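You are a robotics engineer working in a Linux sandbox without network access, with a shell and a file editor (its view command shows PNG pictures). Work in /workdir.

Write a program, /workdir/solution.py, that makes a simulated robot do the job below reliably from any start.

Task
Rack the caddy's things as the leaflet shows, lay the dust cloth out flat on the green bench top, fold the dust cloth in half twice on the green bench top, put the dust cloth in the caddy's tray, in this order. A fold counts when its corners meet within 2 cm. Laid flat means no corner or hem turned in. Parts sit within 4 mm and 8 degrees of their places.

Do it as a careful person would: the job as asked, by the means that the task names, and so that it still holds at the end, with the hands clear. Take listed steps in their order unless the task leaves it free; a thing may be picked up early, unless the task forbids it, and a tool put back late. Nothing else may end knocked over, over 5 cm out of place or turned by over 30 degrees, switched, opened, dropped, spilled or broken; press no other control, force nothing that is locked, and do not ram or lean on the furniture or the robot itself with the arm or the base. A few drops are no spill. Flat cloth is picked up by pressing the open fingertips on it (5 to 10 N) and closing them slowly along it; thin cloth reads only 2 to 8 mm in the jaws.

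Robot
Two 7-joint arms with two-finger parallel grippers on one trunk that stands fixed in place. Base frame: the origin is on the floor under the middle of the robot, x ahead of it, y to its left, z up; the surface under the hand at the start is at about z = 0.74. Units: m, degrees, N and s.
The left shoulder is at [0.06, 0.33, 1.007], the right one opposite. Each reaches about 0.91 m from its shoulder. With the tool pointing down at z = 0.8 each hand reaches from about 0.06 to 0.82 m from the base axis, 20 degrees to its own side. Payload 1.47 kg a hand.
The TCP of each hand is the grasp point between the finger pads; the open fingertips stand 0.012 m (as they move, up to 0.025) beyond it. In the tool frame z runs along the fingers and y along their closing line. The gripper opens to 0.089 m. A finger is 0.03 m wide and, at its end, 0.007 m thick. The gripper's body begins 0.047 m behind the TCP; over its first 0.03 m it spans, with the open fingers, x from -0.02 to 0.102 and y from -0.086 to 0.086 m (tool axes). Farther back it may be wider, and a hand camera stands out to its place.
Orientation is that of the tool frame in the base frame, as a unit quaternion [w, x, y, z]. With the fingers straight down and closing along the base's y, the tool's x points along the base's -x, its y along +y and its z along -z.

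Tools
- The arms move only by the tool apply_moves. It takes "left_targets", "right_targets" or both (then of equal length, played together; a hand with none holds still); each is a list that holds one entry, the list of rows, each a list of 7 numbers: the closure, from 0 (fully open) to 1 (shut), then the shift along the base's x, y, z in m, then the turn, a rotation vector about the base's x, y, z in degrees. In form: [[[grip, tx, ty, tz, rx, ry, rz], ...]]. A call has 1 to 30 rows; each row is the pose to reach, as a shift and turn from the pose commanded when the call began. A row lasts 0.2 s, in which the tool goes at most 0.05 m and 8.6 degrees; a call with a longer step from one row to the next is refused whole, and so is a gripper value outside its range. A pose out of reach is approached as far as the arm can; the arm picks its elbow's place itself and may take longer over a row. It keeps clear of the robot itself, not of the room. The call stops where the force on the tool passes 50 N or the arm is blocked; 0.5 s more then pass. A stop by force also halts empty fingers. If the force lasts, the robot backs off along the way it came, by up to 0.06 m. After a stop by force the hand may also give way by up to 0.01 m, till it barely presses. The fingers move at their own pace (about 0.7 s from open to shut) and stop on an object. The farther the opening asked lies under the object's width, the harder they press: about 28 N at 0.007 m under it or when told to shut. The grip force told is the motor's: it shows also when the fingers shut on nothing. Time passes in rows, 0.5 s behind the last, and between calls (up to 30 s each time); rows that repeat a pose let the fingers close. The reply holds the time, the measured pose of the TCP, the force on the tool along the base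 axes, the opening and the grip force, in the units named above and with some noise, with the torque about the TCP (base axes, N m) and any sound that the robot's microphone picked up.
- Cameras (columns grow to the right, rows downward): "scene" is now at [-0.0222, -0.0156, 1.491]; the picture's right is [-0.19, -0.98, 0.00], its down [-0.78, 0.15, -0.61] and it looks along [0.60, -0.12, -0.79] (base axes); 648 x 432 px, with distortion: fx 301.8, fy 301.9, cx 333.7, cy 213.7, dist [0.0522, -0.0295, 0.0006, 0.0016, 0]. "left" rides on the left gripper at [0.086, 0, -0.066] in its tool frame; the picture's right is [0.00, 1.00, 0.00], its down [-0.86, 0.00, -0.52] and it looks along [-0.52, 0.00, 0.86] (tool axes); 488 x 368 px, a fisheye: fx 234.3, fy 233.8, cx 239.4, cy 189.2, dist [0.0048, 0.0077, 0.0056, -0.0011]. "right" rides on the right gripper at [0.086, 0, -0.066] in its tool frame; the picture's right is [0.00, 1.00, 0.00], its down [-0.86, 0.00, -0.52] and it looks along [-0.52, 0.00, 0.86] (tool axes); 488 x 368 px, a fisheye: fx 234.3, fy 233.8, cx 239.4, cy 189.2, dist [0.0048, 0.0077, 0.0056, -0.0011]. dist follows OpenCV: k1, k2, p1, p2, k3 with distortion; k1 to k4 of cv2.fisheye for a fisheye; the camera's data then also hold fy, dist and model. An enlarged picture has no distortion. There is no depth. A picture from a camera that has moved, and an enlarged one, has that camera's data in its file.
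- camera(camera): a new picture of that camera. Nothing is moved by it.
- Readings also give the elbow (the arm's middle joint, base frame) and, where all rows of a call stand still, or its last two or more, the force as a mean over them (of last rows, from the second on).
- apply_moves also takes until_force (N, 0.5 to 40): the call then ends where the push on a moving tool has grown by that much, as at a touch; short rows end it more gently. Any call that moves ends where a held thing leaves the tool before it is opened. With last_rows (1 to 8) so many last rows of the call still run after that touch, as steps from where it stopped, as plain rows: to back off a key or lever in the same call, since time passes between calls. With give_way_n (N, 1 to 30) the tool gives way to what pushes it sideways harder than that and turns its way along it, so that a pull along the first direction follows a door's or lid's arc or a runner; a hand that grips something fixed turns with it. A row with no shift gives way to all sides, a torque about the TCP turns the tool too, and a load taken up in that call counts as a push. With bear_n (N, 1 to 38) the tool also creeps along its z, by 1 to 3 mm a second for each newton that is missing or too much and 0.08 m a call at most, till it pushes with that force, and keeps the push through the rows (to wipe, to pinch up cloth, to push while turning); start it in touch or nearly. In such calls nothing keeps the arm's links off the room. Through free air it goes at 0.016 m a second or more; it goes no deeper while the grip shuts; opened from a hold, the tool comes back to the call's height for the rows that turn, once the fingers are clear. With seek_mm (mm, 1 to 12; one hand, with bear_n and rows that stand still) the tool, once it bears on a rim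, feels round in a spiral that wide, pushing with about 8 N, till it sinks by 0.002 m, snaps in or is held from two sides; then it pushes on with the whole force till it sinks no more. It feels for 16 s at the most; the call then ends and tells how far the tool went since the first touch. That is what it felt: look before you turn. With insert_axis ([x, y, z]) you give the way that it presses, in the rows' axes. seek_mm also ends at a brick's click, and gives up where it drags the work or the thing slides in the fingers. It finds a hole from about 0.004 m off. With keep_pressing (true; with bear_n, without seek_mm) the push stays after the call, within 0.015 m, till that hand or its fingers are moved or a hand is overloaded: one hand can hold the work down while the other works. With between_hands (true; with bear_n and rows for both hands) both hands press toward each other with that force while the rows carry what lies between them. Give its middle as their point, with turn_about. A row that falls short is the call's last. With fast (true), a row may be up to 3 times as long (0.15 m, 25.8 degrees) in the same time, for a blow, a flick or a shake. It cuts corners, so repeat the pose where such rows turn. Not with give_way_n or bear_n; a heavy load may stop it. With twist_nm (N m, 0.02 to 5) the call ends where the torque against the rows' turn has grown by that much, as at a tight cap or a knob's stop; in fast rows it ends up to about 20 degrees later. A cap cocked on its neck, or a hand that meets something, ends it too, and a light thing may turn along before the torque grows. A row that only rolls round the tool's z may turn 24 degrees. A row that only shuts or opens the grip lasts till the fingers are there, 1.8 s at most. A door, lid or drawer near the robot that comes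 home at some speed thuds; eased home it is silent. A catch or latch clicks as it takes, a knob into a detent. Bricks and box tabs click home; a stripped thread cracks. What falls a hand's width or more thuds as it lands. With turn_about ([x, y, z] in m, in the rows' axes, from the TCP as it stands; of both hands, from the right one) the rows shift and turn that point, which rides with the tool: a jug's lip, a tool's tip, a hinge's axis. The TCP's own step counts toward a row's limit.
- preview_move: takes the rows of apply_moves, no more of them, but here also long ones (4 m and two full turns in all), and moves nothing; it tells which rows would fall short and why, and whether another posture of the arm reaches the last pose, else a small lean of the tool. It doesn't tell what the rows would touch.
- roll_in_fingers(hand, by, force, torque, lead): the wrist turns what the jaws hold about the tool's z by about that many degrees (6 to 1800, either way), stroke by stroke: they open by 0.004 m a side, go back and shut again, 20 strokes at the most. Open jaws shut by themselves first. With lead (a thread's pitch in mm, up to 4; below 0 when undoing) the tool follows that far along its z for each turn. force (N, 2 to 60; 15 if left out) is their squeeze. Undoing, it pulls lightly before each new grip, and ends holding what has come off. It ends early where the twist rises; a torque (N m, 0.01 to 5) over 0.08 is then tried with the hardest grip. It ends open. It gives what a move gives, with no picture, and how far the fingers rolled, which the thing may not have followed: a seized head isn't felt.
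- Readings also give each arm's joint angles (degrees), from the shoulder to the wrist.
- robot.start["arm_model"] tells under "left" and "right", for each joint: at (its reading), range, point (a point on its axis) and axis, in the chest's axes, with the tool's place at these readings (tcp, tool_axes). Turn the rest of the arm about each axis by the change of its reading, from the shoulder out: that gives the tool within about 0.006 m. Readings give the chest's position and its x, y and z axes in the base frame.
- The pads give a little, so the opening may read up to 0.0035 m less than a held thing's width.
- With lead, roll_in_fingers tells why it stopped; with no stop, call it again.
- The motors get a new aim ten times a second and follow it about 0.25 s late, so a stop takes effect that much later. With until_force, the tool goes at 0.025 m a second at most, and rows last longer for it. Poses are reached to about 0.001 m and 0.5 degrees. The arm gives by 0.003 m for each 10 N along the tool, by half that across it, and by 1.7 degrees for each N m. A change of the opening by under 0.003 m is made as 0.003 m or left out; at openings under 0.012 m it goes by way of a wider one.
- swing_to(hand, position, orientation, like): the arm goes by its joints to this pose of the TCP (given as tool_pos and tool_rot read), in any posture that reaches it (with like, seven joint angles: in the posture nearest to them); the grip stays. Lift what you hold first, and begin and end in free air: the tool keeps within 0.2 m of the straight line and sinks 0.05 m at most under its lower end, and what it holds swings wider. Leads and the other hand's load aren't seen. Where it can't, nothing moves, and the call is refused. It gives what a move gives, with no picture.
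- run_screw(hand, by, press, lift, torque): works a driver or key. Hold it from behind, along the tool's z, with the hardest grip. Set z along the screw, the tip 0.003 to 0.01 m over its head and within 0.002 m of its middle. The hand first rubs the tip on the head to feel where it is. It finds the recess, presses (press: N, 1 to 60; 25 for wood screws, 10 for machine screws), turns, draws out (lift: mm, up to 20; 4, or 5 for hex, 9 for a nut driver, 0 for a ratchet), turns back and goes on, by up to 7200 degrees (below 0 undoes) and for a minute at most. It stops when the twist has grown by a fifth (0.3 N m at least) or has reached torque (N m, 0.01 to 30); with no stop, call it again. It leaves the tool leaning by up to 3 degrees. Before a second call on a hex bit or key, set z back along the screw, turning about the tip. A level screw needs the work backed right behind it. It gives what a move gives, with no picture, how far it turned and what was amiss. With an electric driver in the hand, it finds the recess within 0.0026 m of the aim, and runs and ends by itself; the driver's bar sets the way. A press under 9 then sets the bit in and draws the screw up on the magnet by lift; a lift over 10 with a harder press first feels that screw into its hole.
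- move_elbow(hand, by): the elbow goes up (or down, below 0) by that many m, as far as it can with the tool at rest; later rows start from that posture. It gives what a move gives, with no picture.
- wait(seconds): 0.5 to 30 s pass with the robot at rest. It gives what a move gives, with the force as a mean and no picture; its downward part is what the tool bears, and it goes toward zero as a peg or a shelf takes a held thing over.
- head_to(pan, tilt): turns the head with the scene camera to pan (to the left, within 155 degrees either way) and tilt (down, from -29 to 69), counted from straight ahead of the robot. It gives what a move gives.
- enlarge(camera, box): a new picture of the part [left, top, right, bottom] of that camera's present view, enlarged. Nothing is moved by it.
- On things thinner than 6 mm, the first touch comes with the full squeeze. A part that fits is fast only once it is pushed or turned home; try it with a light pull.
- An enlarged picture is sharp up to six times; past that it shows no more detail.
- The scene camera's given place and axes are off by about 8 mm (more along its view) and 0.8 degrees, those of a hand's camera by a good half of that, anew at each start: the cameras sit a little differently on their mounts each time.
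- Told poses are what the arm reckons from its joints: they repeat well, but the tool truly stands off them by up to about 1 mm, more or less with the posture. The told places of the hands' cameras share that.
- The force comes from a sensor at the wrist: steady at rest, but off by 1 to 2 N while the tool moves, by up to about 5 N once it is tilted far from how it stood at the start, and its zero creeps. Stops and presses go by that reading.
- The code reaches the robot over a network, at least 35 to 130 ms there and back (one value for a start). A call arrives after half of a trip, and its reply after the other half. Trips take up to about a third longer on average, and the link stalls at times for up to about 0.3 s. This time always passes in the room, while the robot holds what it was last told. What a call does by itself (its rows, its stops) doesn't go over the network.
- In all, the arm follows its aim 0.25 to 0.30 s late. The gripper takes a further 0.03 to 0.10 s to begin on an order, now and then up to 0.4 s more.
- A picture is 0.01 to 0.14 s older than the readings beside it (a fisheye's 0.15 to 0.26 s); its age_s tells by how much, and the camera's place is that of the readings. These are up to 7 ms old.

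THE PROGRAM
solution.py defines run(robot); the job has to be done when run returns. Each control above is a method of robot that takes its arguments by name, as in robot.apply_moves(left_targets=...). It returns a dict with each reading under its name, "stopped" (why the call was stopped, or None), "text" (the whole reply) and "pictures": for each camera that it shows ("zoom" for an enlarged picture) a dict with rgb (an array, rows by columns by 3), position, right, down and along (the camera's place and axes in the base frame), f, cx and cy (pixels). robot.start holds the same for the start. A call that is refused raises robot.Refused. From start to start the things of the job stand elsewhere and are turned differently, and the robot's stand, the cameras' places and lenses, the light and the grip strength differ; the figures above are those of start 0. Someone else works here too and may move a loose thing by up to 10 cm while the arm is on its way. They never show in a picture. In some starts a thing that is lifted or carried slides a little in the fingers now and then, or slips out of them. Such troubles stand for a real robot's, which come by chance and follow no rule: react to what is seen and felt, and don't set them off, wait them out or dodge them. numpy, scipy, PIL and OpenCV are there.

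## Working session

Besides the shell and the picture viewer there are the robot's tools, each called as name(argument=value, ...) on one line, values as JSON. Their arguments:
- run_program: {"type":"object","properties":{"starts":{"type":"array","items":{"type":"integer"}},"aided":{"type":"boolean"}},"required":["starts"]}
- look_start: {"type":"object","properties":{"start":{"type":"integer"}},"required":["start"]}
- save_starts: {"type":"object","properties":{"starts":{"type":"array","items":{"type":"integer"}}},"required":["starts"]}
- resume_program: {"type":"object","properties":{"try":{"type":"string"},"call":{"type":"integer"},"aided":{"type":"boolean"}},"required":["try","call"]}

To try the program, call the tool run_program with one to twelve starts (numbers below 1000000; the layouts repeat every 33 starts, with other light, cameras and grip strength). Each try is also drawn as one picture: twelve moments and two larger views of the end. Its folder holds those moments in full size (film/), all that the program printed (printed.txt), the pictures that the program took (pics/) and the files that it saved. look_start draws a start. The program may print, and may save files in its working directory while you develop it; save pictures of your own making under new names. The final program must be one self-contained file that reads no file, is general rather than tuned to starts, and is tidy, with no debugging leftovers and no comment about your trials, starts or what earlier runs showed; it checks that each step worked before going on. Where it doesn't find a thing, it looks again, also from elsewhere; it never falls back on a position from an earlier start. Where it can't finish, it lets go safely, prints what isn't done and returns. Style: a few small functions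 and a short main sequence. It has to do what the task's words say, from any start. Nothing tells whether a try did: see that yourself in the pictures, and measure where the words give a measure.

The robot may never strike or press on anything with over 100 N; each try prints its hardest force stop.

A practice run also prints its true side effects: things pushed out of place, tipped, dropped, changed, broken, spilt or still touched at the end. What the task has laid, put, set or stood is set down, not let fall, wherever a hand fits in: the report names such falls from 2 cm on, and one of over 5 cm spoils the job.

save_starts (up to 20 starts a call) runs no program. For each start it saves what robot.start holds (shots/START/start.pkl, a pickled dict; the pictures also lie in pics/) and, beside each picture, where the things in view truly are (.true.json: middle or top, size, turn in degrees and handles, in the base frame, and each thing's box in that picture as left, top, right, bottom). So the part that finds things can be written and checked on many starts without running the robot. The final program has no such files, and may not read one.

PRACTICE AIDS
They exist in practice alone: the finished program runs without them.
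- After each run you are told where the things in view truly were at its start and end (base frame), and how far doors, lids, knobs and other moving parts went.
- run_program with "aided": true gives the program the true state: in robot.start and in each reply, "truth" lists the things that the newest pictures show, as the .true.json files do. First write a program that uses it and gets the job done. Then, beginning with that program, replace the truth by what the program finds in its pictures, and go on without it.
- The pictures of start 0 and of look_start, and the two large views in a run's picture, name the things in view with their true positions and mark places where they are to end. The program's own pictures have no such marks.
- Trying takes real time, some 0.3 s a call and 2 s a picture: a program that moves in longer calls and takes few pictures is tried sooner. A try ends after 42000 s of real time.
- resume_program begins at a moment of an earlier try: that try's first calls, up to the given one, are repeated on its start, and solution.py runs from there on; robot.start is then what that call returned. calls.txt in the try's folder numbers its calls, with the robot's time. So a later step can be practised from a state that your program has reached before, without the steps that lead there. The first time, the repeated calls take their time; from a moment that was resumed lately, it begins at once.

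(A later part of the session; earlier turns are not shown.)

run_program(starts=[990,993,996,999,1002,1004,1006,1008,1011,1014,1017,1020])

```text
start 990: the program ran to its end; ended at 528 s after 256 calls; force stops 0; side effects: none; picture: runs/038_start990/film.png
truly, at the start (base frame, m): blue tester pot middle [0.452, -0.427, 0.774], turned -7.0 degrees; green tester pot middle [0.47, -0.282, 0.774], turned -7.0 degrees; red tester pot middle [0.615, -0.3, 0.774], turned -7.0 degrees; roller sleeve middle [0.606, -0.373, 0.796], turned -97.0 degrees; roller sleeve middle [0.597, -0.445, 0.796], turned -97.0 degrees; yellow edging tape middle [0.539, -0.324, 0.758], turned -97.0 degrees; purple edging tape middle [0.529, -0.403, 0.758], turned -97.0 degrees; sanding sponge middle [0.461, -0.355, 0.783], turned 173.0 degrees; dust cloth middle [0.606, 0.198, 0.757], its own corners [[0.7, 0.323, 0.745], [0.493, 0.284, 0.745], [0.498, 0.08, 0.755], [0.723, 0.114, 0.745]], 43% lying open; green bench top top [0.721, -0.12, 0.74], turned -90.0 degrees; caddy's tray top [0.534, -0.364, 0.746], turned -97.0 degrees; paint caddy middle [0.59, -0.371, 0.775], turned -97.0 degrees; cloth tray middle [0.606, 0.196, 0.748], turned -81.0 degrees
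truly, at the end (base frame, m): blue tester pot middle [0.688, -0.316, 0.774], turned 73.0 degrees; green tester pot middle [0.676, -0.388, 0.774], turned 75.0 degrees; red tester pot middle [0.665, -0.459, 0.774], turned 75.0 degrees; roller sleeve middle [0.718, -0.485, 0.816], turned -101.0 degrees; roller sleeve middle [0.746, -0.307, 0.816], turned -97.0 degrees; yellow edging tape middle [0.738, -0.361, 0.778], turned -126.0 degrees; purple edging tape middle [0.738, -0.361, 0.802], turned -105.0 degrees; sanding sponge middle [0.727, -0.426, 0.783], turned -99.0 degrees; dust cloth middle [0.529, -0.346, 0.756], its own corners [[0.459, -0.267, 0.747], [0.46, -0.273, 0.749], [0.463, -0.267, 0.751], [0.481, -0.262, 0.753]], 24% lying open; green bench top top [0.721, -0.12, 0.74], turned -90.0 degrees; caddy's tray top [0.532, -0.365, 0.746], turned -99.0 degrees

start 993: the program ran to its end; ended at 519 s after 271 calls; force stops 0; side effects: none; picture: runs/038_start993/film.png
truly, at the start (base frame, m): blue tester pot middle [0.771, -0.338, 0.774], turned 156.0 degrees; green tester pot middle [0.711, -0.471, 0.774], turned 156.0 degrees; red tester pot middle [0.578, -0.412, 0.774], turned 156.0 degrees; roller sleeve middle [0.608, -0.345, 0.796], turned 66.0 degrees; roller sleeve middle [0.637, -0.279, 0.796], turned 66.0 degrees; yellow edging tape middle [0.658, -0.412, 0.758], turned 66.0 degrees; purple edging tape middle [0.691, -0.338, 0.758], turned 66.0 degrees; sanding sponge middle [0.741, -0.404, 0.783], turned -24.0 degrees; dust cloth middle [0.586, 0.356, 0.757], its own corners [[0.717, 0.442, 0.745], [0.509, 0.475, 0.745], [0.445, 0.281, 0.755], [0.668, 0.238, 0.745]], 43% lying open; green bench top top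 [0.721, 0.08, 0.74], turned -90.0 degrees; caddy's tray top [0.674, -0.375, 0.746], turned 66.0 degrees; cloth tray middle [0.586, 0.354, 0.748], turned -100.0 degrees
truly, at the end (base frame, m): blue tester pot middle [0.513, -0.397, 0.774], turned 66.0 degrees; green tester pot middle [0.538, -0.33, 0.774], turned 78.0 degrees; red tester pot middle [0.562, -0.262, 0.774], turned 130.0 degrees; roller sleeve middle [0.516, -0.225, 0.816], turned 68.0 degrees; roller sleeve middle [0.455, -0.395, 0.816], turned 64.0 degrees; yellow edging tape middle [0.472, -0.345, 0.778], turned 114.0 degrees; purple edging tape middle [0.473, -0.344, 0.802], turned 89.0 degrees; sanding sponge middle [0.495, -0.282, 0.783], turned 71.0 degrees; dust cloth middle [0.691, -0.381, 0.751], its own corners [[0.788, -0.325, 0.747], [0.778, -0.322, 0.749], [0.78, -0.324, 0.75], [0.784, -0.327, 0.752]], 26% lying open; green bench top top [0.721, 0.08, 0.74], turned -90.0 degrees; caddy's tray top [0.676, -0.378, 0.746], turned 70.0 degrees

start 996: the program ran to its end; ended at 502 s after 254 calls; force stops 0; side effects: none; picture: runs/038_start996/film.png
truly, at the start (base frame, m): blue tester pot middle [0.44, -0.435, 0.774], turned -36.0 degrees; green tester pot middle [0.525, -0.317, 0.774], turned -36.0 degrees; red tester pot middle [0.644, -0.402, 0.774], turned -36.0 degrees; roller sleeve middle [0.601, -0.461, 0.796], turned -126.0 degrees; roller sleeve middle [0.559, -0.52, 0.796], turned -126.0 degrees; yellow edging tape middle [0.565, -0.386, 0.758], turned -126.0 degrees; purple edging tape middle [0.518, -0.451, 0.758], turned -126.0 degrees; sanding sponge middle [0.483, -0.376, 0.783], turned 144.0 degrees; dust cloth middle [0.55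, 0.362, 0.757], its own corners [[0.678, 0.452, 0.745], [0.469, 0.479, 0.745], [0.412, 0.283, 0.755], [0.636, 0.247, 0.745]], 43% lying open; green bench top top [0.671, -0.02, 0.74], turned -90.0 degrees; caddy's tray top [0.542, -0.419, 0.746], turned -126.0 degrees; cloth tray middle [0.55, 0.36, 0.748], turned -98.0 degrees; leaflet middle [0.83, -0.012, 0.873], turned -91.0 degrees
truly, at the end (base frame, m): blue tester pot middle [0.706, -0.437, 0.774], turned 56.0 degrees; green tester pot middle [0.669, -0.498, 0.774], turned 46.0 degrees; red tester pot middle [0.63, -0.559, 0.774], turned 15.0 degrees; roller sleeve middle [0.666, -0.605, 0.816], turned -125.0 degrees; roller sleeve middle [0.763, -0.454, 0.816], turned -124.0 degrees; yellow edging tape middle [0.735, -0.498, 0.778], turned -151.0 degrees; purple edging tape middle [0.735, -0.498, 0.802], turned -130.0 degrees; sanding sponge middle [0.701, -0.554, 0.783], turned -122.0 degrees; dust cloth middle [0.548, -0.41, 0.751], its own corners [[0.515, -0.301, 0.747], [0.51, -0.31, 0.749], [0.515, -0.302, 0.749], [0.516, -0.306, 0.752]], 27% lying open; green bench top top [0.671, -0.02, 0.74], turned -90.0 degrees; caddy's tray top [0.544, -0.42, 0.746], turned -123.0 degrees

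start 999: the program ran to its end; ended at 508 s after 267 calls; force stops 0; side effects: none; picture: runs/038_start999/film.png
truly, at the start (base frame, m): blue tester pot middle [0.617, -0.567, 0.774], turned 76.0 degrees; green tester pot middle [0.475, -0.532, 0.774], turned 76.0 degrees; red tester pot middle [0.51, -0.39, 0.774], turned 76.0 degrees; roller sleeve middle [0.581, -0.407, 0.796], turned -14.0 degrees; roller sleeve middle [0.652, -0.425, 0.796], turned -14.0 degrees; yellow edging tape middle [0.524, -0.469, 0.758], turned -14.0 degrees; purple edging tape middle [0.603, -0.488, 0.758], turned -14.0 degrees; sanding sponge middle [0.546, -0.549, 0.783], turned -104.0 degrees; dust cloth middle [0.708, 0.27, 0.757], its own corners [[0.775, 0.411, 0.745], [0.58, 0.331, 0.745], [0.626, 0.132, 0.755], [0.84, 0.211, 0.745]], 43% lying open; green bench top top [0.721, -0.07, 0.74], turned -90.0 degrees; caddy's tray top [0.564, -0.478, 0.746], turned -14.0 degrees; paint caddy middle [0.577, -0.423, 0.775], turned -14.0 degrees; cloth tray middle [0.709, 0.268, 0.748], turned -69.0 degrees
truly, at the end (base frame, m): blue tester pot middle [0.529, -0.321, 0.774], turned -13.0 degrees; green tester pot middle [0.601, -0.34, 0.774], turned -2.0 degrees; red tester pot middle [0.671, -0.357, 0.774], turned 55.0 degrees; roller sleeve middle [0.526, -0.263, 0.816], turned -14.0 degrees; roller sleeve middle [0.701, -0.307, 0.816], turned -13.0 degrees; yellow edging tape middle [0.579, -0.276, 0.778], turned 31.0 degrees; purple edging tape middle [0.58, -0.275, 0.802], turned 2.0 degrees; sanding sponge middle [0.641, -0.292, 0.783], turned -14.0 degrees; dust cloth middle [0.563, -0.466, 0.754], its own corners [[0.494, -0.377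, 0.747], [0.494, -0.385, 0.749], [0.51, -0.383, 0.75], [0.52, -0.381, 0.754]], 24% lying open; green bench top top [0.721, -0.07, 0.74], turned -90.0 degrees; caddy's tray top [0.564, -0.481, 0.746], turned -14.0 degrees

start 1002: the program ran to its end; ended at 480 s after 245 calls; force stops 0; side effects: none; picture: runs/038_start1002/film.png
truly, at the start (base frame, m): blue tester pot middle [0.621, -0.763, 0.774], turned 63.0 degrees; green tester pot middle [0.49, -0.697, 0.774], turned 63.0 degrees; red tester pot middle [0.556, -0.567, 0.774], turned 63.0 degrees; roller sleeve middle [0.621, -0.6, 0.796], turned -27.0 degrees; roller sleeve middle [0.686, -0.633, 0.796], turned -27.0 degrees; yellow edging tape middle [0.553, -0.647, 0.758], turned -27.0 degrees; purple edging tape middle [0.624, -0.683, 0.758], turned -27.0 degrees; sanding sponge middle [0.556, -0.73, 0.783], turned -117.0 degrees; dust cloth middle [0.605, 0.165, 0.757], its own corners [[0.709, 0.282, 0.745], [0.5, 0.261, 0.745], [0.487, 0.057, 0.755], [0.714, 0.072, 0.745]], 42% lying open; green bench top top [0.721, -0.12, 0.74], turned -90.0 degrees; caddy's tray top [0.588, -0.665, 0.746], turned -27.0 degrees; cloth tray middle [0.605, 0.163, 0.748], turned -85.0 degrees; paint caddy middle [0.614, -0.614, 0.775], turned -27.0 degrees; leaflet middle [0.867, -0.013, 0.873], turned -91.0 degrees
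truly, at the end (base frame, m): blue tester pot middle [0.585, -0.503, 0.774], turned -25.0 degrees; green tester pot middle [0.651, -0.534, 0.774], turned -15.0 degrees; red tester pot middle [0.715, -0.564, 0.774], turned 37.0 degrees; roller sleeve middle [0.594, -0.443, 0.816], turned -26.0 degrees; roller sleeve middle [0.756, -0.522, 0.816], turned -26.0 degrees; yellow edging tape middle [0.642, -0.466, 0.778], turned 25.0 degrees; purple edging tape middle [0.642, -0.466, 0.802], turned -5.0 degrees; sanding sponge middle [0.701, -0.495, 0.783], turned -25.0 degrees; dust cloth middle [0.586, -0.659, 0.754], its own corners [[0.549, -0.56, 0.747], [0.544, -0.569, 0.749], [0.543, -0.567, 0.75], [0.542, -0.567, 0.752]], 24% lying open; green bench top top [0.721, -0.12, 0.74], turned -90.0 degrees; caddy's tray top [0.587, -0.666, 0.746], turned -26.0 degrees

start 1004: the program ran to its end; ended at 522 s after 275 calls; force stops 0; side effects: none; picture: runs/038_start1004/film.png
truly, at the start (base frame, m): blue tester pot middle [0.634, -0.597, 0.774], turned 94.0 degrees; green tester pot middle [0.488, -0.607, 0.774], turned 94.0 degrees; red tester pot middle [0.478, -0.462, 0.774], turned 94.0 degrees; roller sleeve middle [0.551, -0.457, 0.796], turned 4.0 degrees; roller sleeve middle [0.624, -0.452, 0.796], turned 4.0 degrees; yellow edging tape middle [0.516, -0.532, 0.758], turned 4.0 degrees; purple edging tape middle [0.596, -0.527, 0.758], turned 4.0 degrees; sanding sponge middle [0.561, -0.602, 0.783], turned -86.0 degrees; dust cloth middle [0.44, 0.289, 0.757], its own corners [[0.544, 0.405, 0.745], [0.335, 0.383, 0.745], [0.323, 0.18, 0.755], [0.55, 0.196, 0.745]], 43% lying open; green bench top top [0.571, 0.03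, 0.74], turned -90.0 degrees; caddy's tray top [0.556, -0.53, 0.746], turned 4.0 degrees; leaflet middle [0.72, 0.08, 0.873], turned -94.0 degrees; paint caddy middle [0.552, -0.473, 0.775], turned 4.0 degrees; cloth tray middle [0.441, 0.286, 0.748], turned -85.0 degrees
truly, at the end (base frame, m): blue tester pot middle [0.475, -0.387, 0.774], turned 2.0 degrees; green tester pot middle [0.546, -0.381, 0.774], turned 13.0 degrees; red tester pot middle [0.618, -0.378, 0.774], turned 67.0 degrees; roller sleeve middle [0.452, -0.334, 0.816], turned 2.0 degrees; roller sleeve middle [0.631, -0.321, 0.816], turned 3.0 degrees; yellow edging tape middle [0.505, -0.329, 0.778], turned -14.0 degrees; purple edging tape middle [0.506, -0.328, 0.802], turned 22.0 degrees; sanding sponge middle [0.572, -0.324, 0.783], turned 4.0 degrees; dust cloth middle [0.551, -0.522, 0.754], its own corners [[0.47, -0.452, 0.747], [0.47, -0.46, 0.749], [0.468, -0.456, 0.749], [0.476, -0.444, 0.749]], 26% lying open; green bench top top [0.571, 0.03, 0.74], turned -90.0 degrees; caddy's tray top [0.556, -0.529, 0.746], turned 4.0 degrees

start 1006: the program ran to its end; ended at 529 s after 291 calls; force stops 0; side effects: none; picture: runs/038_start1006/film.png
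truly, at the start (base frame, m): blue tester pot middle [0.532, -0.4, 0.774], turned -81.0 degrees; green tester pot middle [0.676, -0.377, 0.774], turned -81.0 degrees; red tester pot middle [0.699, -0.521, 0.774], turned -81.0 degrees; roller sleeve middle [0.627, -0.533, 0.796], turned -171.0 degrees; roller sleeve middle [0.555, -0.544, 0.796], turned -171.0 degrees; yellow edging tape middle [0.655, -0.454, 0.758], turned -171.0 degrees; purple edging tape middle [0.576, -0.467, 0.758], turned -171.0 degrees; sanding sponge middle [0.604, -0.388, 0.783], turned 99.0 degrees; dust cloth middle [0.597, 0.217, 0.757], its own corners [[0.738, 0.283, 0.745], [0.537, 0.346, 0.745], [0.446, 0.163, 0.755], [0.661, 0.088, 0.745]], 43% lying open; green bench top top [0.721, -0.12, 0.74], turned -90.0 degrees; caddy's tray top [0.615, -0.46, 0.746], turned -171.0 degrees; paint caddy middle [0.624, -0.517, 0.775], turned -171.0 degrees
truly, at the end (base frame, m): blue tester pot middle [0.712, -0.596, 0.774], turned 6.0 degrees; green tester pot middle [0.642, -0.609, 0.774], turned -6.0 degrees; red tester pot middle [0.571, -0.62, 0.774], turned -32.0 degrees; roller sleeve middle [0.74, -0.647, 0.816], turned -172.0 degrees; roller sleeve middle [0.563, -0.678, 0.816], turned -171.0 degrees; yellow edging tape middle [0.687, -0.657, 0.778], turned 160.0 degrees; purple edging tape middle [0.687, -0.657, 0.802], turned -176.0 degrees; sanding sponge middle [0.622, -0.669, 0.783], turned 10.0 degrees; dust cloth middle [0.635, -0.459, 0.754], its own corners [[0.685, -0.364, 0.747], [0.675, -0.367, 0.749], [0.68, -0.367, 0.749], [0.687, -0.372, 0.753]], 25% lying open; green bench top top [0.721, -0.12, 0.74], turned -90.0 degrees; caddy's tray top [0.616, -0.463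, 0.746], turned -170.0 degrees

start 1008: the program ran to its end; ended at 537 s after 268 calls; force stops 0; side effects: none; picture: runs/038_start1008/film.png
truly, at the start (base frame, m): blue tester pot middle [0.545, -0.002, 0.774], turned -88.0 degrees; green tester pot middle [0.69, 0.004, 0.774], turned -88.0 degrees; red tester pot middle [0.697, -0.142, 0.774], turned -88.0 degrees; roller sleeve middle [0.624, -0.145, 0.796], turned -178.0 degrees; roller sleeve middle [0.551, -0.148, 0.796], turned -178.0 degrees; yellow edging tape middle [0.661, -0.07, 0.758], turned -178.0 degrees; purple edging tape middle [0.581, -0.074, 0.758], turned -178.0 degrees; sanding sponge middle [0.618, 0.001, 0.783], turned 92.0 degrees; dust cloth middle [0.691, 0.281, 0.757], its own corners [[0.827, 0.359, 0.745], [0.621, 0.404, 0.745], [0.546, 0.215, 0.755], [0.766, 0.158, 0.745]], 42% lying open; green bench top top [0.821, 0.03, 0.74], turned -90.0 degrees; caddy's tray top [0.621, -0.072, 0.746], turned -178.0 degrees; cloth tray middle [0.691, 0.279, 0.748], turned -104.0 degrees; paint caddy middle [0.623, -0.129, 0.775], turned -178.0 degrees
truly, at the end (base frame, m): blue tester pot middle [0.692, -0.217, 0.774], turned -4.0 degrees; green tester pot middle [0.62, -0.22, 0.774], turned -11.0 degrees; red tester pot middle [0.55, -0.222, 0.774], turned -36.0 degrees; roller sleeve middle [0.534, -0.278, 0.816], turned -174.0 degrees; roller sleeve middle [0.712, -0.272, 0.816], turned 175.0 degrees; yellow edging tape middle [0.658, -0.275, 0.778], turned 153.0 degrees; purple edging tape middle [0.658, -0.275, 0.802], turned 176.0 degrees; sanding sponge middle [0.594, -0.278, 0.783], turned 2.0 degrees; dust cloth middle [0.618, -0.06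, 0.753], its own corners [[0.532, 0.007, 0.747], [0.534, -0.001, 0.749], [0.539, 0.011, 0.749], [0.549, 0.018, 0.75]], 24% lying open; green bench top top [0.821, 0.03, 0.74], turned -90.0 degrees; caddy's tray top [0.616, -0.072, 0.746], turned -178.0 degrees

start 1011: the program ran to its end; ended at 482 s after 249 calls; force stops 0; side effects: none; picture: runs/038_start1011/film.png
truly, at the start (base frame, m): blue tester pot middle [0.634, -0.641, 0.774], turned 32.0 degrees; green tester pot middle [0.556, -0.518, 0.774], turned 32.0 degrees; red tester pot middle [0.679, -0.44, 0.774], turned 32.0 degrees; roller sleeve middle [0.719, -0.501, 0.796], turned -58.0 degrees; roller sleeve middle [0.758, -0.563, 0.796], turned -58.0 degrees; yellow edging tape middle [0.635, -0.507, 0.758], turned -58.0 degrees; purple edging tape middle [0.678, -0.574, 0.758], turned -58.0 degrees; sanding sponge middle [0.595, -0.58, 0.783], turned -148.0 degrees; dust cloth middle [0.609, 0.321, 0.757], its own corners [[0.724, 0.427, 0.745], [0.513, 0.425, 0.745], [0.482, 0.224, 0.755], [0.71, 0.218, 0.745]], 42% lying open; green bench top top [0.771, -0.02, 0.74], turned -90.0 degrees; caddy's tray top [0.657, -0.541, 0.746], turned -58.0 degrees; cloth tray middle [0.609, 0.319, 0.748], turned -91.0 degrees; leaflet middle [0.919, -0.005, 0.873], turned -89.0 degrees
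truly, at the end (base frame, m): blue tester pot middle [0.732, -0.405, 0.774], turned -55.0 degrees; green tester pot middle [0.771, -0.466, 0.774], turned -51.0 degrees; red tester pot middle [0.811, -0.528, 0.774], turned -69.0 degrees; roller sleeve middle [0.77, -0.359, 0.816], turned -51.0 degrees; roller sleeve middle [0.868, -0.511, 0.816], turned -53.0 degrees; yellow edging tape middle [0.799, -0.404, 0.778], turned 0.0 degrees; purple edging tape middle [0.799, -0.404, 0.802], turned -51.0 degrees; sanding sponge middle [0.834, -0.46, 0.783], turned -57.0 degrees; dust cloth middle [0.658, -0.511, 0.757], its own corners [[0.662, -0.406, 0.747], [0.656, -0.414, 0.749], [0.651, -0.414, 0.75], [0.659, -0.417, 0.754]], 21% lying open; green bench top top [0.771, -0.02, 0.74], turned -90.0 degrees; caddy's tray top [0.649, -0.546, 0.746], turned -57.0 degrees

start 1014: the program ran to its end; ended at 502 s after 245 calls; force stops 0; side effects: none; picture: runs/038_start1014/film.png
truly, at the start (base frame, m): blue tester pot middle [0.62, -0.74, 0.774], turned 59.0 degrees; green tester pot middle [0.495, -0.665, 0.774], turned 59.0 degrees; red tester pot middle [0.57, -0.54, 0.774], turned 59.0 degrees; roller sleeve middle [0.632, -0.577, 0.796], turned -31.0 degrees; roller sleeve middle [0.695, -0.614, 0.796], turned -31.0 degrees; yellow edging tape middle [0.561, -0.619, 0.758], turned -31.0 degrees; purple edging tape middle [0.629, -0.66, 0.758], turned -31.0 degrees; sanding sponge middle [0.558, -0.702, 0.783], turned -121.0 degrees; dust cloth middle [0.733, 0.254, 0.757], its own corners [[0.849, 0.359, 0.745], [0.639, 0.36, 0.745], [0.605, 0.159, 0.755], [0.833, 0.15, 0.745]], 42% lying open; green bench top top [0.771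, -0.12, 0.74], turned -90.0 degrees; caddy's tray top [0.595, -0.64, 0.746], turned -31.0 degrees; paint caddy middle [0.624, -0.591, 0.775], turned -31.0 degrees
truly, at the end (base frame, m): blue tester pot middle [0.602, -0.476, 0.774], turned -28.0 degrees; green tester pot middle [0.665, -0.511, 0.774], turned -19.0 degrees; red tester pot middle [0.728, -0.547, 0.774], turned 37.0 degrees; roller sleeve middle [0.614, -0.418, 0.816], turned -28.0 degrees; roller sleeve middle [0.771, -0.506, 0.816], turned -29.0 degrees; yellow edging tape middle [0.661, -0.444, 0.778], turned 16.0 degrees; purple edging tape middle [0.661, -0.444, 0.802], turned -10.0 degrees; sanding sponge middle [0.718, -0.477, 0.783], turned -29.0 degrees; dust cloth middle [0.6, -0.627, 0.754], its own corners [[0.562, -0.528, 0.747], [0.555, -0.537, 0.749], [0.554, -0.534, 0.75], [0.56, -0.53, 0.752]], 25% lying open; green bench top top [0.771, -0.12, 0.74], turned -90.0 degrees; caddy's tray top [0.594, -0.639, 0.746], turned -29.0 degrees

start 1017: the program ran to its end; ended at 505 s after 254 calls; force stops 0; side effects: none; picture: runs/038_start1017/film.png
truly, at the start (base frame, m): blue tester pot middle [0.552, -0.232, 0.774], turned -120.0 degrees; green tester pot middle [0.679, -0.304, 0.774], turned -120.0 degrees; red tester pot middle [0.607, -0.431, 0.774], turned -120.0 degrees; roller sleeve middle [0.543, -0.395, 0.796], turned 150.0 degrees; roller sleeve middle [0.48, -0.359, 0.796], turned 150.0 degrees; yellow edging tape middle [0.614, -0.351, 0.758], turned 150.0 degrees; purple edging tape middle [0.544, -0.311, 0.758], turned 150.0 degrees; sanding sponge middle [0.615, -0.268, 0.783], turned 60.0 degrees; dust cloth middle [0.653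, 0.314, 0.757], its own corners [[0.779, 0.406, 0.745], [0.569, 0.428, 0.745], [0.516, 0.231, 0.755], [0.742, 0.2, 0.745]], 43% lying open; green bench top top [0.671, -0.02, 0.74], turned -90.0 degrees; caddy's tray top [0.579, -0.331, 0.746], turned 150.0 degrees; paint caddy middle [0.551, -0.381, 0.775], turned 150.0 degrees
truly, at the end (base frame, m): blue tester pot middle [0.578, -0.5, 0.774], turned -28.0 degrees; green tester pot middle [0.516, -0.468, 0.774], turned -34.0 degrees; red tester pot middle [0.451, -0.435, 0.774], turned -77.0 degrees; roller sleeve middle [0.41, -0.475, 0.816], turned 150.0 degrees; roller sleeve middle [0.569, -0.558, 0.816], turned 154.0 degrees; yellow edging tape middle [0.521, -0.535, 0.778], turned 123.0 degrees; purple edging tape middle [0.521, -0.534, 0.802], turned 143.0 degrees; sanding sponge middle [0.463, -0.504, 0.783], turned -29.0 degrees; dust cloth middle [0.587, -0.314, 0.757], its own corners [[0.546, -0.219, 0.754], [0.541, -0.228, 0.754], [0.546, -0.22, 0.755], [0.55, -0.221, 0.759]], 24% lying open; green bench top top [0.671, -0.02, 0.74], turned -90.0 degrees; caddy's tray top [0.583, -0.336, 0.746], turned 152.0 degrees

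start 1020: the program ran to its end; ended at 514 s after 257 calls; force stops 0; side effects: none; picture: runs/038_start1020/film.png
truly, at the start (base frame, m): blue tester pot middle [0.819, -0.493, 0.774], turned 131.0 degrees; green tester pot middle [0.709, -0.59, 0.774], turned 131.0 degrees; red tester pot middle [0.613, -0.48, 0.774], turned 131.0 degrees; roller sleeve middle [0.668, -0.432, 0.796], turned 41.0 degrees; roller sleeve middle [0.723, -0.384, 0.796], turned 41.0 degrees; yellow edging tape middle [0.686, -0.513, 0.758], turned 41.0 degrees; purple edging tape middle [0.746, -0.46, 0.758], turned 41.0 degrees; sanding sponge middle [0.764, -0.542, 0.783], turned -49.0 degrees; dust cloth middle [0.573, 0.283, 0.757], its own corners [[0.652, 0.418, 0.745], [0.451, 0.356, 0.745], [0.479, 0.154, 0.755], [0.698, 0.213, 0.745]], 43% lying open; green bench top top [0.671, 0.03, 0.74], turned -90.0 degrees; caddy's tray top [0.716, -0.487, 0.746], turned 41.0 degrees; cloth tray middle [0.573, 0.281, 0.748], turned -74.0 degrees
truly, at the end (base frame, m): blue tester pot middle [0.561, -0.419, 0.774], turned 49.0 degrees; green tester pot middle [0.617, -0.373, 0.774], turned 57.0 degrees; red tester pot middle [0.672, -0.327, 0.774], turned 102.0 degrees; roller sleeve middle [0.514, -0.388, 0.816], turned 39.0 degrees; roller sleeve middle [0.651, -0.272, 0.816], turned 41.0 degrees; yellow edging tape middle [0.553, -0.353, 0.778], turned 94.0 degrees; purple edging tape middle [0.554, -0.353, 0.802], turned 64.0 degrees; sanding sponge middle [0.603, -0.31, 0.783], turned 40.0 degrees; dust cloth middle [0.703, -0.477, 0.754], its own corners [[0.597, -0.479, 0.747], [0.602, -0.483, 0.749], [0.602, -0.491, 0.749], [0.599, -0.481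, 0.752]], 25% lying open; green bench top top [0.671, 0.03, 0.74], turned -90.0 degrees; caddy's tray top [0.712, -0.486, 0.746], turned 40.0 degrees
```

```bash
cd /workdir; ls runs | tail -15; ls runs/038_start990 runs/038_start990/pics | head -150; wc -l dev/src/*.py
```

```text
037_start488
037_start490
037_start493
038_start1002
038_start1004
038_start1006
038_start1008
038_start1011
038_start1014
038_start1017
038_start1020
038_start990
038_start993
038_start996
038_start999
runs/038_start990:
calls.txt
film
film.png
pics
printed.txt
solution.py

runs/038_start990/pics:
000_left.json
000_left.png
000_right.json
000_right.png
000_scene.json
000_scene.png
005_scene.json
005_scene.png
009_right.json
009_right.png
011_right.json
011_right.png
015_right.json
015_right.png
017_right.json
017_right.png
018_scene.json
018_scene.png
020_right.json
020_right.png
027_right.json
027_right.png
036_right.json
036_right.png
038_right.json
038_right.png
045_right.json
045_right.png
053_right.json
053_right.png
056_right.json
056_right.png
063_right.json
063_right.png
071_right.json
071_right.png
074_right.json
074_right.png
080_right.json
080_right.png
097_right.json
097_right.png
100_right.json
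100_right.png
106_right.json
106_right.png
116_right.json
116_right.png
118_right.json
118_right.png
124_right.json
124_right.png
132_right.json
132_right.png
135_right.json
135_right.png
141_right.json
141_right.png
149_right.json
149_right.png
151_right.json
151_right.png
158_right.json
158_right.png
167_right.json
167_right.png
168_scene.json
168_scene.png
170_right.json
170_right.png
179_right.json
179_right.png
181_zoom.json
181_zoom.png
183_zoom.json
183_zoom.png
184_scene.json
184_scene.png
186_zoom.json
186_zoom.png
210_zoom.json
210_zoom.png
222_zoom.json
222_zoom.png
237_zoom.json
237_zoom.png
255_zoom.json
255_zoom.png
257_right.json
257_right.png
259_zoom.json
259_zoom.png
267_zoom.json
267_zoom.png
275_right.json
275_right.png
282_zoom.json
282_zoom.png
284_right.json
284_right.png
293_right.json
293_right.png
  222 dev/src/a_base.py
  140 dev/src/b_vision.py
  187 dev/src/c_caddy.py
  202 dev/src/d_rack.py
   71 dev/src/e_sight.py
  380 dev/src/f_cloth.py
   67 dev/src/g_job.py
 1269 total
```

```bash
cd /workdir; cat dev/src/f_cloth.py
```

```text
# -------------------------------------------------------- handling the cloth

HEM_GRIP = 0.024  # how much of a hem the fingers take when it juts over the bench's edge
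INSET = 0.03  # from the folded cloth's corners to the hold on its hems
PINCH = 0.05  # how much cloth the fingers gather for the first fold
FLAP = 0.021  # from a pinch's middle to the hem beside it
ELBOW_OUT = {"left": [35, 50, 30, 100, -85, 55, -147],  # postures in which a hand can lean far over at the edge
             "right": [-10, 40, 60, 140, -118, 66, 52]}
VIEW_BOX = [60, 40, 420, 280]


class Zone(NamedTuple):
    """The free part of the bench: its near edge and its middle."""
    edge: float
    y: float


def finger_end(width):
    """How far the fingers stand beyond the TCP at this opening."""
    return np.interp(width, [0, 0.035, 0.05, 0.07, OPEN], [TIP, TIP, 0.0228, 0.0184, 0.012])


def with_width(pose, width, still):
    """The pose at another opening, with the finger on the side still staying where it is."""
    _, closing, fingers = pose.rotation.as_matrix().T
    shift = (closing * np.sign(closing[:2] @ still) * (pose.width - width) / 2
             + fingers * (finger_end(pose.width) - finger_end(width)))
    return pose.moved(shift[:2], shift[2]).but(width=width)


def poses(rig, hands=SIDE):
    return {hand: rig.pose(hand) for hand in hands}


def follow(rig, pairs, **options):
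    rig.move({hand: [pair[hand] for pair in pairs] for hand in SIDE}, **options)


def check_cloth_held(rig, hands):
    if any(map(rig.empty, hands)):
        raise Failed("the cloth is not in the fingers")


def withdraw(rig):
    """Takes both hands up and apart."""
    rig.move({hand: in_reach(hand, pose.moved(0.03 * SIDE[hand] * LEFT).but(z=max(pose.z, 0.87)))
              for hand, pose in poses(rig).items()})
    rig.swing("left", Pose(0.4, 0.45, 1.0, 0))
    rig.swing("right", Pose(0.45, -0.2, 1.02, 0))
    rig.move({hand: pose.but(width=OPEN) for hand, pose in poses(rig).items()})


def set_down(rig):
    """Lowers whatever the hands hold till it touches, and lets it go."""
    loaded = poses(rig, [hand for hand in SIDE if rig.presses(hand) and not rig.empty(hand)])
    if loaded:
        rig.move({hand: in_reach(hand, pose.but(z=min(pose.z, BENCH_Z + 0.012))) for hand, pose in loaded.items()},
                 until_force=3)
    for hand in SIDE:
        rig.let_go(hand, min(rig.gap(hand) + 0.015, OPEN), HOVER_Z)


def look_down(rig, xy, yaw=0.0, hand="right"):
    pose = Pose(*xy - 0.045 * unit(yaw), 1.045, yaw, *12 * unit(yaw))
    too_far = distance(pose.xy, SHOULDER[hand][:2]) - 0.82
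    rig.move({hand: in_reach(hand, pose.moved(-max(too_far, 0) * unit(yaw)), unit(yaw))}, rest=1)
    return rig.view(hand, VIEW_BOX)


def find_heap(rig, edge):
    return Outline(rig.view("scene"), (edge + 0.26, 0.2), (0.25, 0.45), 0.76)


def see_cloth(rig, zone):
    withdraw(rig)
    middle = np.array([zone.edge + CLOTH / 2, zone.y])
    return Outline(look_down(rig, middle), middle, CLOTH / 2 + 0.04, BENCH_Z + 0.002)


def see_strip(rig, zone):
    """Looks at the cloth after its first fold, with the left hand."""
    pose = rig.pose("left")
    rig.move({"left": in_reach("left", pose.moved(0.03 * LEFT, 0.08))})
    view = look_down(rig, np.array([zone.edge + 0.04, zone.y + 0.12]), hand="left")
    strip = Outline(view, (zone.edge + 0.08, zone.y + 0.02), (0.14, 0.2), BENCH_Z + 0.004)
    if strip.size[0] > CLOTH / 2 + 0.02:
        raise Failed("the hems of the first fold do not meet")
    return strip


def see_packet(rig, zone):
    """Looks at the cloth after its second fold."""
    middle = np.array([zone.edge + 0.05, zone.y + CLOTH / 4])
    packet = Outline(look_down(rig, middle), middle, 0.2, BENCH_Z + 0.005)
    if packet.size.max() > CLOTH / 2 + 0.02:
        raise Failed("the hems of the second fold do not meet")
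    return packet


def pressing(hand, xy, z, yaw, width, lean=0):
    """A pose with both fingertips on the plane z, turned from yaw no more than reaching it takes."""
    for turn in range(0, 40, 4):
        way = unit(wrap(yaw + SIDE[hand] * turn, bearing(hand, xy), 180))
        pose = in_reach(hand, Pose(*xy, z, yaw + SIDE[hand] * turn, *lean * way, width), way, headroom=0.06)
        tilt = np.hypot(pose.lean_x, pose.lean_y)
        if tilt < 47 and reaches(hand, pose.moved(up=0.06)):
            return pose.moved(up=0.015 * np.sin(np.radians(tilt)))
    raise Failed("the cloth is out of reach")


def touch_down(rig, holds, gap):
    rig.move({hand: [in_reach(hand, hold.but(z=0.88)), hold.moved(up=0.04), hold.moved(up=gap)]
              for hand, hold in holds.items()})
    for hand, hold in holds.items():
        if not rig.move({hand: hold.moved(up=-0.012)}, step=0.005, until_force=3):
            raise Failed("the fingers felt nothing under them")


def pinch(rig, holds, gap):
    """Pinches the cloth up with these hands, wider and harder with one that missed it."""
    for force in (8, 9, 10):
        touch_down(rig, holds, gap)
        rig.move(poses(rig, holds), rest=3, bear_n=force)
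        rig.move({hand: [pose.but(width=pose.width / 2), pose.but(width=0)]
                  for hand, pose in poses(rig, holds).items()}, rest=4, bear_n=force)
        rig.move({hand: pose.moved(up=0.03) for hand, pose in poses(rig, holds).items()}, step=0.015)
        holds = {hand: hold.but(width=hold.width + 0.008) for hand, hold in holds.items() if rig.empty(hand)}
        if not holds:
            return
    raise Failed("the cloth could not be pinched up")


def push_back_leaflet(rig, zone):
    """Nudges the leaflet's stand back where it leaves the cloth no room."""
    for _ in range(3):
        foot = nearest_obstacle(look_down(rig, np.array([zone.edge + CLOTH / 2, zone.y])), zone)
        if foot[0] > zone.edge + CLOTH + 0.017:
            return
        start = in_reach("right", Pose(*foot - 0.035 * AWAY, BENCH_Z + 0.008, 90, 30, 0, 0), AWAY, 0.06)
        end = in_reach("right", start.but(x=zone.edge + CLOTH + 0.01), AWAY)
        rig.move({"right": [start.moved(-0.04 * AWAY, 0.1), start]})
        rig.move({"right": end}, until_force=15)
        rig.move({"right": start.moved(-0.04 * AWAY, 0.1)})


def pinch_corners(rig, xy):
    """Pinches up the two near corners of the cloth that lies about xy."""
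    heap = Outline(look_down(rig, xy, bearing("right", xy)), xy, 0.25, 0.75)
    holds = {}
    for hand, inset, lean in (("left", 0.01, 0), ("right", 0.02, 30)):
        spot = heap.corner(NEAR, SIDE[hand]) + turned((0.029, -SIDE[hand] * inset), heap.yaw)
        holds[hand] = pressing(hand, spot, 0.7465, heap.yaw + 92, 0.045, lean)
    for hand in ("right", "left"):
        rig.swing(hand, in_reach(hand, holds[hand].but(z=0.9)))
    pinch(rig, holds, gap=0.03)


def hang_and_lay(rig, zone):
    """Hangs the cloth taut from its held corners and lays it toward the robot.

    The hands open beyond the bench's edge, where the pinched hem can spring out.
    """
    start = poses(rig)
    span = start["left"].xy - start["right"].xy
    middle, half, askew = start["right"].xy + span / 2, distance(span, 0) / 2 - 0.004, wrap(heading(span) - 90)

    def pair(xy, z, half, askew=0.0):
        arm = half * unit(90 + askew)
        return {hand: in_reach(hand, Pose(*xy + SIDE[hand] * arm, z, 90 * round(pose.yaw / 90) + askew, width=0))
                for hand, pose in start.items()}

    free = np.array([0.52, zone.y + 0.01])  # the right hand holds farther from its side than the left one
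    rig.move({hand: in_reach(hand, pose.but(z=0.93)) for hand, pose in start.items()}, step=0.035)
    follow(rig, [pair(0.7 * middle + 0.3 * free, 1.09, half, 0.6 * askew), pair(free, 1.1, half)], step=0.04)
    check_cloth_held(rig, SIDE)
    follow(rig, [pair(free, 1.1, CLOTH / 2)], step=0.005, until_force=2)
    half = distance(rig.pose("left").xy, rig.pose("right").xy) / 2 - 0.003
    way = [pair(np.array([zone.edge + x, free[1]]), z, half)
           for x, z in ((0.3, 1.06), (0.25, 1.005), (0.02, 0.775), (-0.03, 0.75))]
    follow(rig, way[:1], step=0.035, rest=1)
    follow(rig, way[1:], step=0.025)
    check_cloth_held(rig, SIDE)
    rig.move({hand: pose.but(width=0.05) for hand, pose in poses(rig).items()}, rest=1)
    rig.move({hand: pose.moved(-0.01 * AWAY, 0.06) for hand, pose in poses(rig).items()}, step=0.02)


def draw(rig, ends, shifts):
    """Presses a fingertip of each of these hands on the cloth and draws it along by its shift, to its end."""
    touch_down(rig, {hand: end.moved(-shifts[hand]) for hand, end in ends.items()}, 0.015)
    rig.move(poses(rig, ends), rest=2, bear_n=5)
    rig.move({hand: pose.moved(shifts[hand]) for hand, pose in poses(rig, ends).items()}, step=0.008, bear_n=5)


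def draw_in(rig, zone):
    """Draws the laid cloth by its far corners till it is all on the bench; gives its outline."""
    places, ends = {}, {}
    for hand, side in SIDE.items():
        places[hand] = np.array([zone.edge + CLOTH + 0.006, zone.y + side * (CLOTH / 2 - 0.002)])
        end = Pose(*places[hand] - (0.024, side * 0.028), BENCH_Z + 0.004, -90 * side, 10, 0, 0)
        ends[hand] = in_reach(hand, end, AWAY, 0.06)
    for drawn in range(3):
        outline = see_cloth(rig, zone)
        shifts = {hand: places[hand] - outline.corner(FAR, side) for hand, side in SIDE.items()}
        if drawn == 2 or distance(list(shifts.values()), 0).max() < 0.012:
            return outline
        draw(rig, ends, shifts)


def spread_cloth(rig, zone):
    """Lays the cloth out flat; gives its outline."""
    for _ in range(3):
        with suppress(Failed):
            pinch_corners(rig, find_heap(rig, zone.edge).centre)
            hang_and_lay(rig, zone)
            outline = draw_in(rig, zone)
            if outline.dent() < 0.016:
                return outline
        set_down(rig)
        withdraw(rig)
        rig.park("left")
    raise Failed("the cloth would not lie flat")


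def pinch_middle(rig, outline):
    """Pinches the spread cloth up at both ends of its middle line."""
    middles = {hand: (outline.corner(NEAR, side) + outline.corner(FAR, side)) / 2 - 0.001 * AWAY
               for hand, side in SIDE.items()}
    way = heading(middles["left"] - middles["right"])
    holds = {hand: pressing(hand, middles[hand] - side * FLAP * unit(way), BENCH_Z + 0.002, way + 90 * side + 90, PINCH)
             for hand, side in SIDE.items()}
    pinch(rig, holds, gap=0.012)


def fold_once(rig, zone):
    """Lifts the cloth by its middle line and lays it away from the robot, the right corners jutting over the edge.

    The right hand keeps hold of the crease. Gives the frame of the middle of the hems.
    """
    start, hang, askew = poses(rig), (CLOTH - PINCH) / 2, -7
    half = distance(start["left"].xy, start["right"].xy) / 2

    def pair(x, z, yaw):
        middle = (zone.edge + x - 0.007, zone.y, yaw)
        return {hand: in_reach(hand, Pose(*placed((0, side * half), middle), BENCH_Z + z, yaw - 90 * side, width=0))
                for hand, side in SIDE.items()}

    rig.move({hand: in_reach(hand, pose.but(z=BENCH_Z + hang + 0.025)) for hand, pose in start.items()}, step=0.02)
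    rig.move(pair(-0.025, hang + 0.02, 0), step=0.025, rest=1)
    follow(rig, [pair(-0.022, hang - 0.03, 0), pair(0.03, hang - 0.045, 0),
                 pair(hang - 0.045, 0.04, askew), pair(hang, 0.012, askew)], step=0.02)
    check_cloth_held(rig, SIDE)
    free_crease(rig, "left")
    return np.r_[placed((-hang - 0.003, 0), (zone.edge + hang - 0.007, zone.y, askew)), askew]


def free_crease(rig, hand):
    """Lets a pinched crease go and strokes it down."""
    rig.move({hand: rig.pose(hand).but(width=0.024)}, rest=1)
    pose = rig.pose(hand)
    stroke = ((0, 0.008), (0.03, 0.012), (0.03, 0.06))
    rig.move({hand: [in_reach(hand, pose.moved(x * AWAY, z)) for x, z in stroke]}, step=0.012)


def hem_hold(hand, zone, y):
    """A hold on hems at the bench's edge, as flat as the robot's table and its other arm let the wrist be."""
    other_arm = SHOULDER[hand][:2] * (1, -1)
    room = zone.edge - max(0.135, other_arm[0] + 0.034 + np.sqrt(max(0.125 ** 2 - (y - other_arm[1]) ** 2, 0)))
    lean = np.degrees(np.arcsin(np.clip(room / 0.27, 0.47, 0.77)))
    return Pose(zone.edge - 0.004, y, BENCH_Z + np.interp(lean, (28, 50), (0.008, 0.002)), 90, lean, 0, 0)


def grip_hem(rig, hand, hold):
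    """Comes up under the hems that jut over the edge and shuts on their faces."""
    wide = with_width(hold, 0.085, -AWAY)
    rig.swing(hand, wide.moved((-0.02, 0.03 * SIDE[hand]), 0.1), ELBOW_OUT[hand])
    under = ((-0.03, 0.07), (-0.03, -0.02), (-0.018, -0.042), (-0.002, -0.042))
    up = ((-0.002, -0.032), (-0.008, -0.022), (-0.009, -0.013), (-0.003, -0.007), (0, -0.002), (0, 0))
    rig.move({hand: [wide.moved(x * AWAY, z) for x, z in under]}, step=0.02)
    rig.move({hand: [wide.moved(x * AWAY, z) for x, z in up]}, step=0.005)
    rig.move({hand: [with_width(hold, width, -AWAY) for width in np.linspace(0.075, 0, 7)]}, rest=2)
    check_cloth_held(rig, [hand])


def free_hem(rig, hand, back):
    """Opens the upper finger and draws the lower one out from under the hems."""
    opened = with_width(rig.pose(hand), 0.03, back)
    rig.move({hand: opened}, rest=1)
    rig.move({hand: [opened.moved(x * back, z) for x, z in ((0.015, 0), (0.03, 0.02), (0.035, 0.06))]}, step=0.01)


def fold_again(rig, zone, strip):
    """Turns the right half of the strip over onto its left half, by its hems and its crease."""
    way = strip[2]
    see_strip(rig, zone)
    grip_hem(rig, "left", hem_hold("left", zone, placed((0, FLAP - CLOTH / 2), strip)[1]))
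    near, far = rig.pose("left"), rig.pose("right").but(lean_x=0, lean_y=0)

    def mirrored(pose, spring):
        return (*placed(turned(pose.xy - strip[:2], -way) * (1, -1) + spring, strip), BENCH_Z)

    near_goal = Pose(*mirrored(near, (0.005, 0.0015)), 270 + 2 * way, *min(near.lean_x, 38) * unit(2 * way), 0)
    far_goal = Pose(*mirrored(far, (0, -0.005)), far.yaw - 180, width=0)

    def pair(share, z, turn):
        left, right = (between(a, b, share).but(z=BENCH_Z + z, yaw=between(a, b, turn).yaw)
                       for a, b in ((near, near_goal), (far, far_goal)))
        slack = np.sin(np.pi * turn)  # the held hems stand across the strip while the hands turn
        right = right.moved(-0.012 * slack * unit(way), -0.015 * slack * (share > 0.2))
        return {"left": left, "right": in_reach("right", right)}

    rise = ((0.02, 0.025, 0.08), (0.1, 0.065, 0.3), (0.25, 0.11, 0.45), (0.5, 0.13, 0.5))
    fall = ((0.6, 0.125, 0.7), (0.75, 0.103, 0.9), (0.9, 0.06, 1), (0.97, 0.03, 1), (1, 0.016, 1))
    for keys in (rise, fall):
        follow(rig, [pair(*key) for key in keys], step=0.02, roll=True)
    check_cloth_held(rig, SIDE)
    free_crease(rig, "right")
    free_hem(rig, "left", -unit(way))


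def draw_to_edge(rig, zone):
    """Draws the folded cloth along till its corners jut over the edge; gives a hold on them."""
    for _ in range(3):
        packet = see_packet(rig, zone)
        hold = hem_hold("right", zone, packet.corner(NEAR, 1)[1] - INSET)
        jut = zone.edge - packet.near_side(hold.y)
        if jut > HEM_GRIP - 0.003:
            return hold
        end = in_reach("right", Pose(zone.edge + 0.022, hold.y - 0.015, BENCH_Z + 0.008, 90, 10, 0, 0), AWAY, 0.06)
        draw(rig, {"right": end}, {"right": (jut - HEM_GRIP - (hold.z - BENCH_Z)) * AWAY})
        rig.move({"right": rig.pose("right").moved(up=0.04)}, step=0.015)
    raise Failed("the folded cloth would not slide to the edge")


def lift_packet(rig, hold):
    """Takes the folded cloth by its four corners."""
    grip_hem(rig, "right", hold)
    hold = rig.pose("right")
    way = ((0.01, 0, 0.04, 50), (0.06, -0.03, 0.13, 35), (0.1, -0.06, 0.23, 20), (0.06, -0.06, 0.35, 15))
    rig.move({"right": [in_reach("right", hold.moved((x, y), z).but(lean_x=min(lean, hold.lean_x)))
                        for x, y, z, lean in way]}, step=0.02)
    check_cloth_held(rig, ["right"])


def over_tray(caddy, x, y, z, lean):
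    """A pose of the hand that holds the packet over the tray, with the rack not behind it."""
    ahead = bearing("right", caddy[:2])
    yaw = min(wrap(caddy[2] + np.array([0, 90, 180]), ahead), key=lambda yaw: abs(yaw - ahead + 25))
    xy = placed((x, y + CLOTH / 4 - INSET), np.r_[caddy[:2], yaw])
    return in_reach("right", Pose(*xy, TRAY_Z + z, yaw + 90, *lean * unit(yaw), 0))


def carry_packet(rig, survey):
    """Hangs the packet over the tray, following the caddy if that has been moved."""
    for _ in range(3):
        rig.move({"right": over_tray(survey.frame, 0.05, -0.06, 0.345, 15)}, step=0.025, rest=1)
        frame = fit_caddy(rig.view("right"), survey.frame)
        if frame is None or distance(frame[:2], survey.frame[:2]) < 0.01:
            return
        survey.follow(frame)


def lay_packet(rig, caddy):
    """Lays the hanging packet in the middle of the tray.

    One finger pins the packet to the tray while the other lets its corners fall back.
    """
    rig.move({"right": over_tray(caddy, 0.083, -0.065, 0.22, 15)}, step=0.025, rest=1)
    way = ((0.083, -0.065, 0.175, 15), (0.053, -0.052, 0.15, 17), (0.003, -0.025, 0.1, 20),
           (-0.027, 0.002, 0.05, 20), (-0.042, 0.004, 0.028, 16), (-0.05, -0.004, 0.016, 12))
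    rig.move({"right": [over_tray(caddy, *key) for key in way]}, step=0.015)
    end = over_tray(caddy, -0.05, -0.004, 0.004, 12)
    rig.move({"right": end}, step=0.004, until_force=2)
    check_cloth_held(rig, ["right"])
    back = unit(end.yaw + 90)
    opened = with_width(rig.pose("right"), 0.034, -back)
    rig.move({"right": opened}, rest=2)
    away = ((0.004, 0.015), (0.012, 0.06), (0.012, 0.16))
    rig.move({"right": [in_reach("right", opened.moved(x * back, z)) for x, z in away]}, step=0.01)
```

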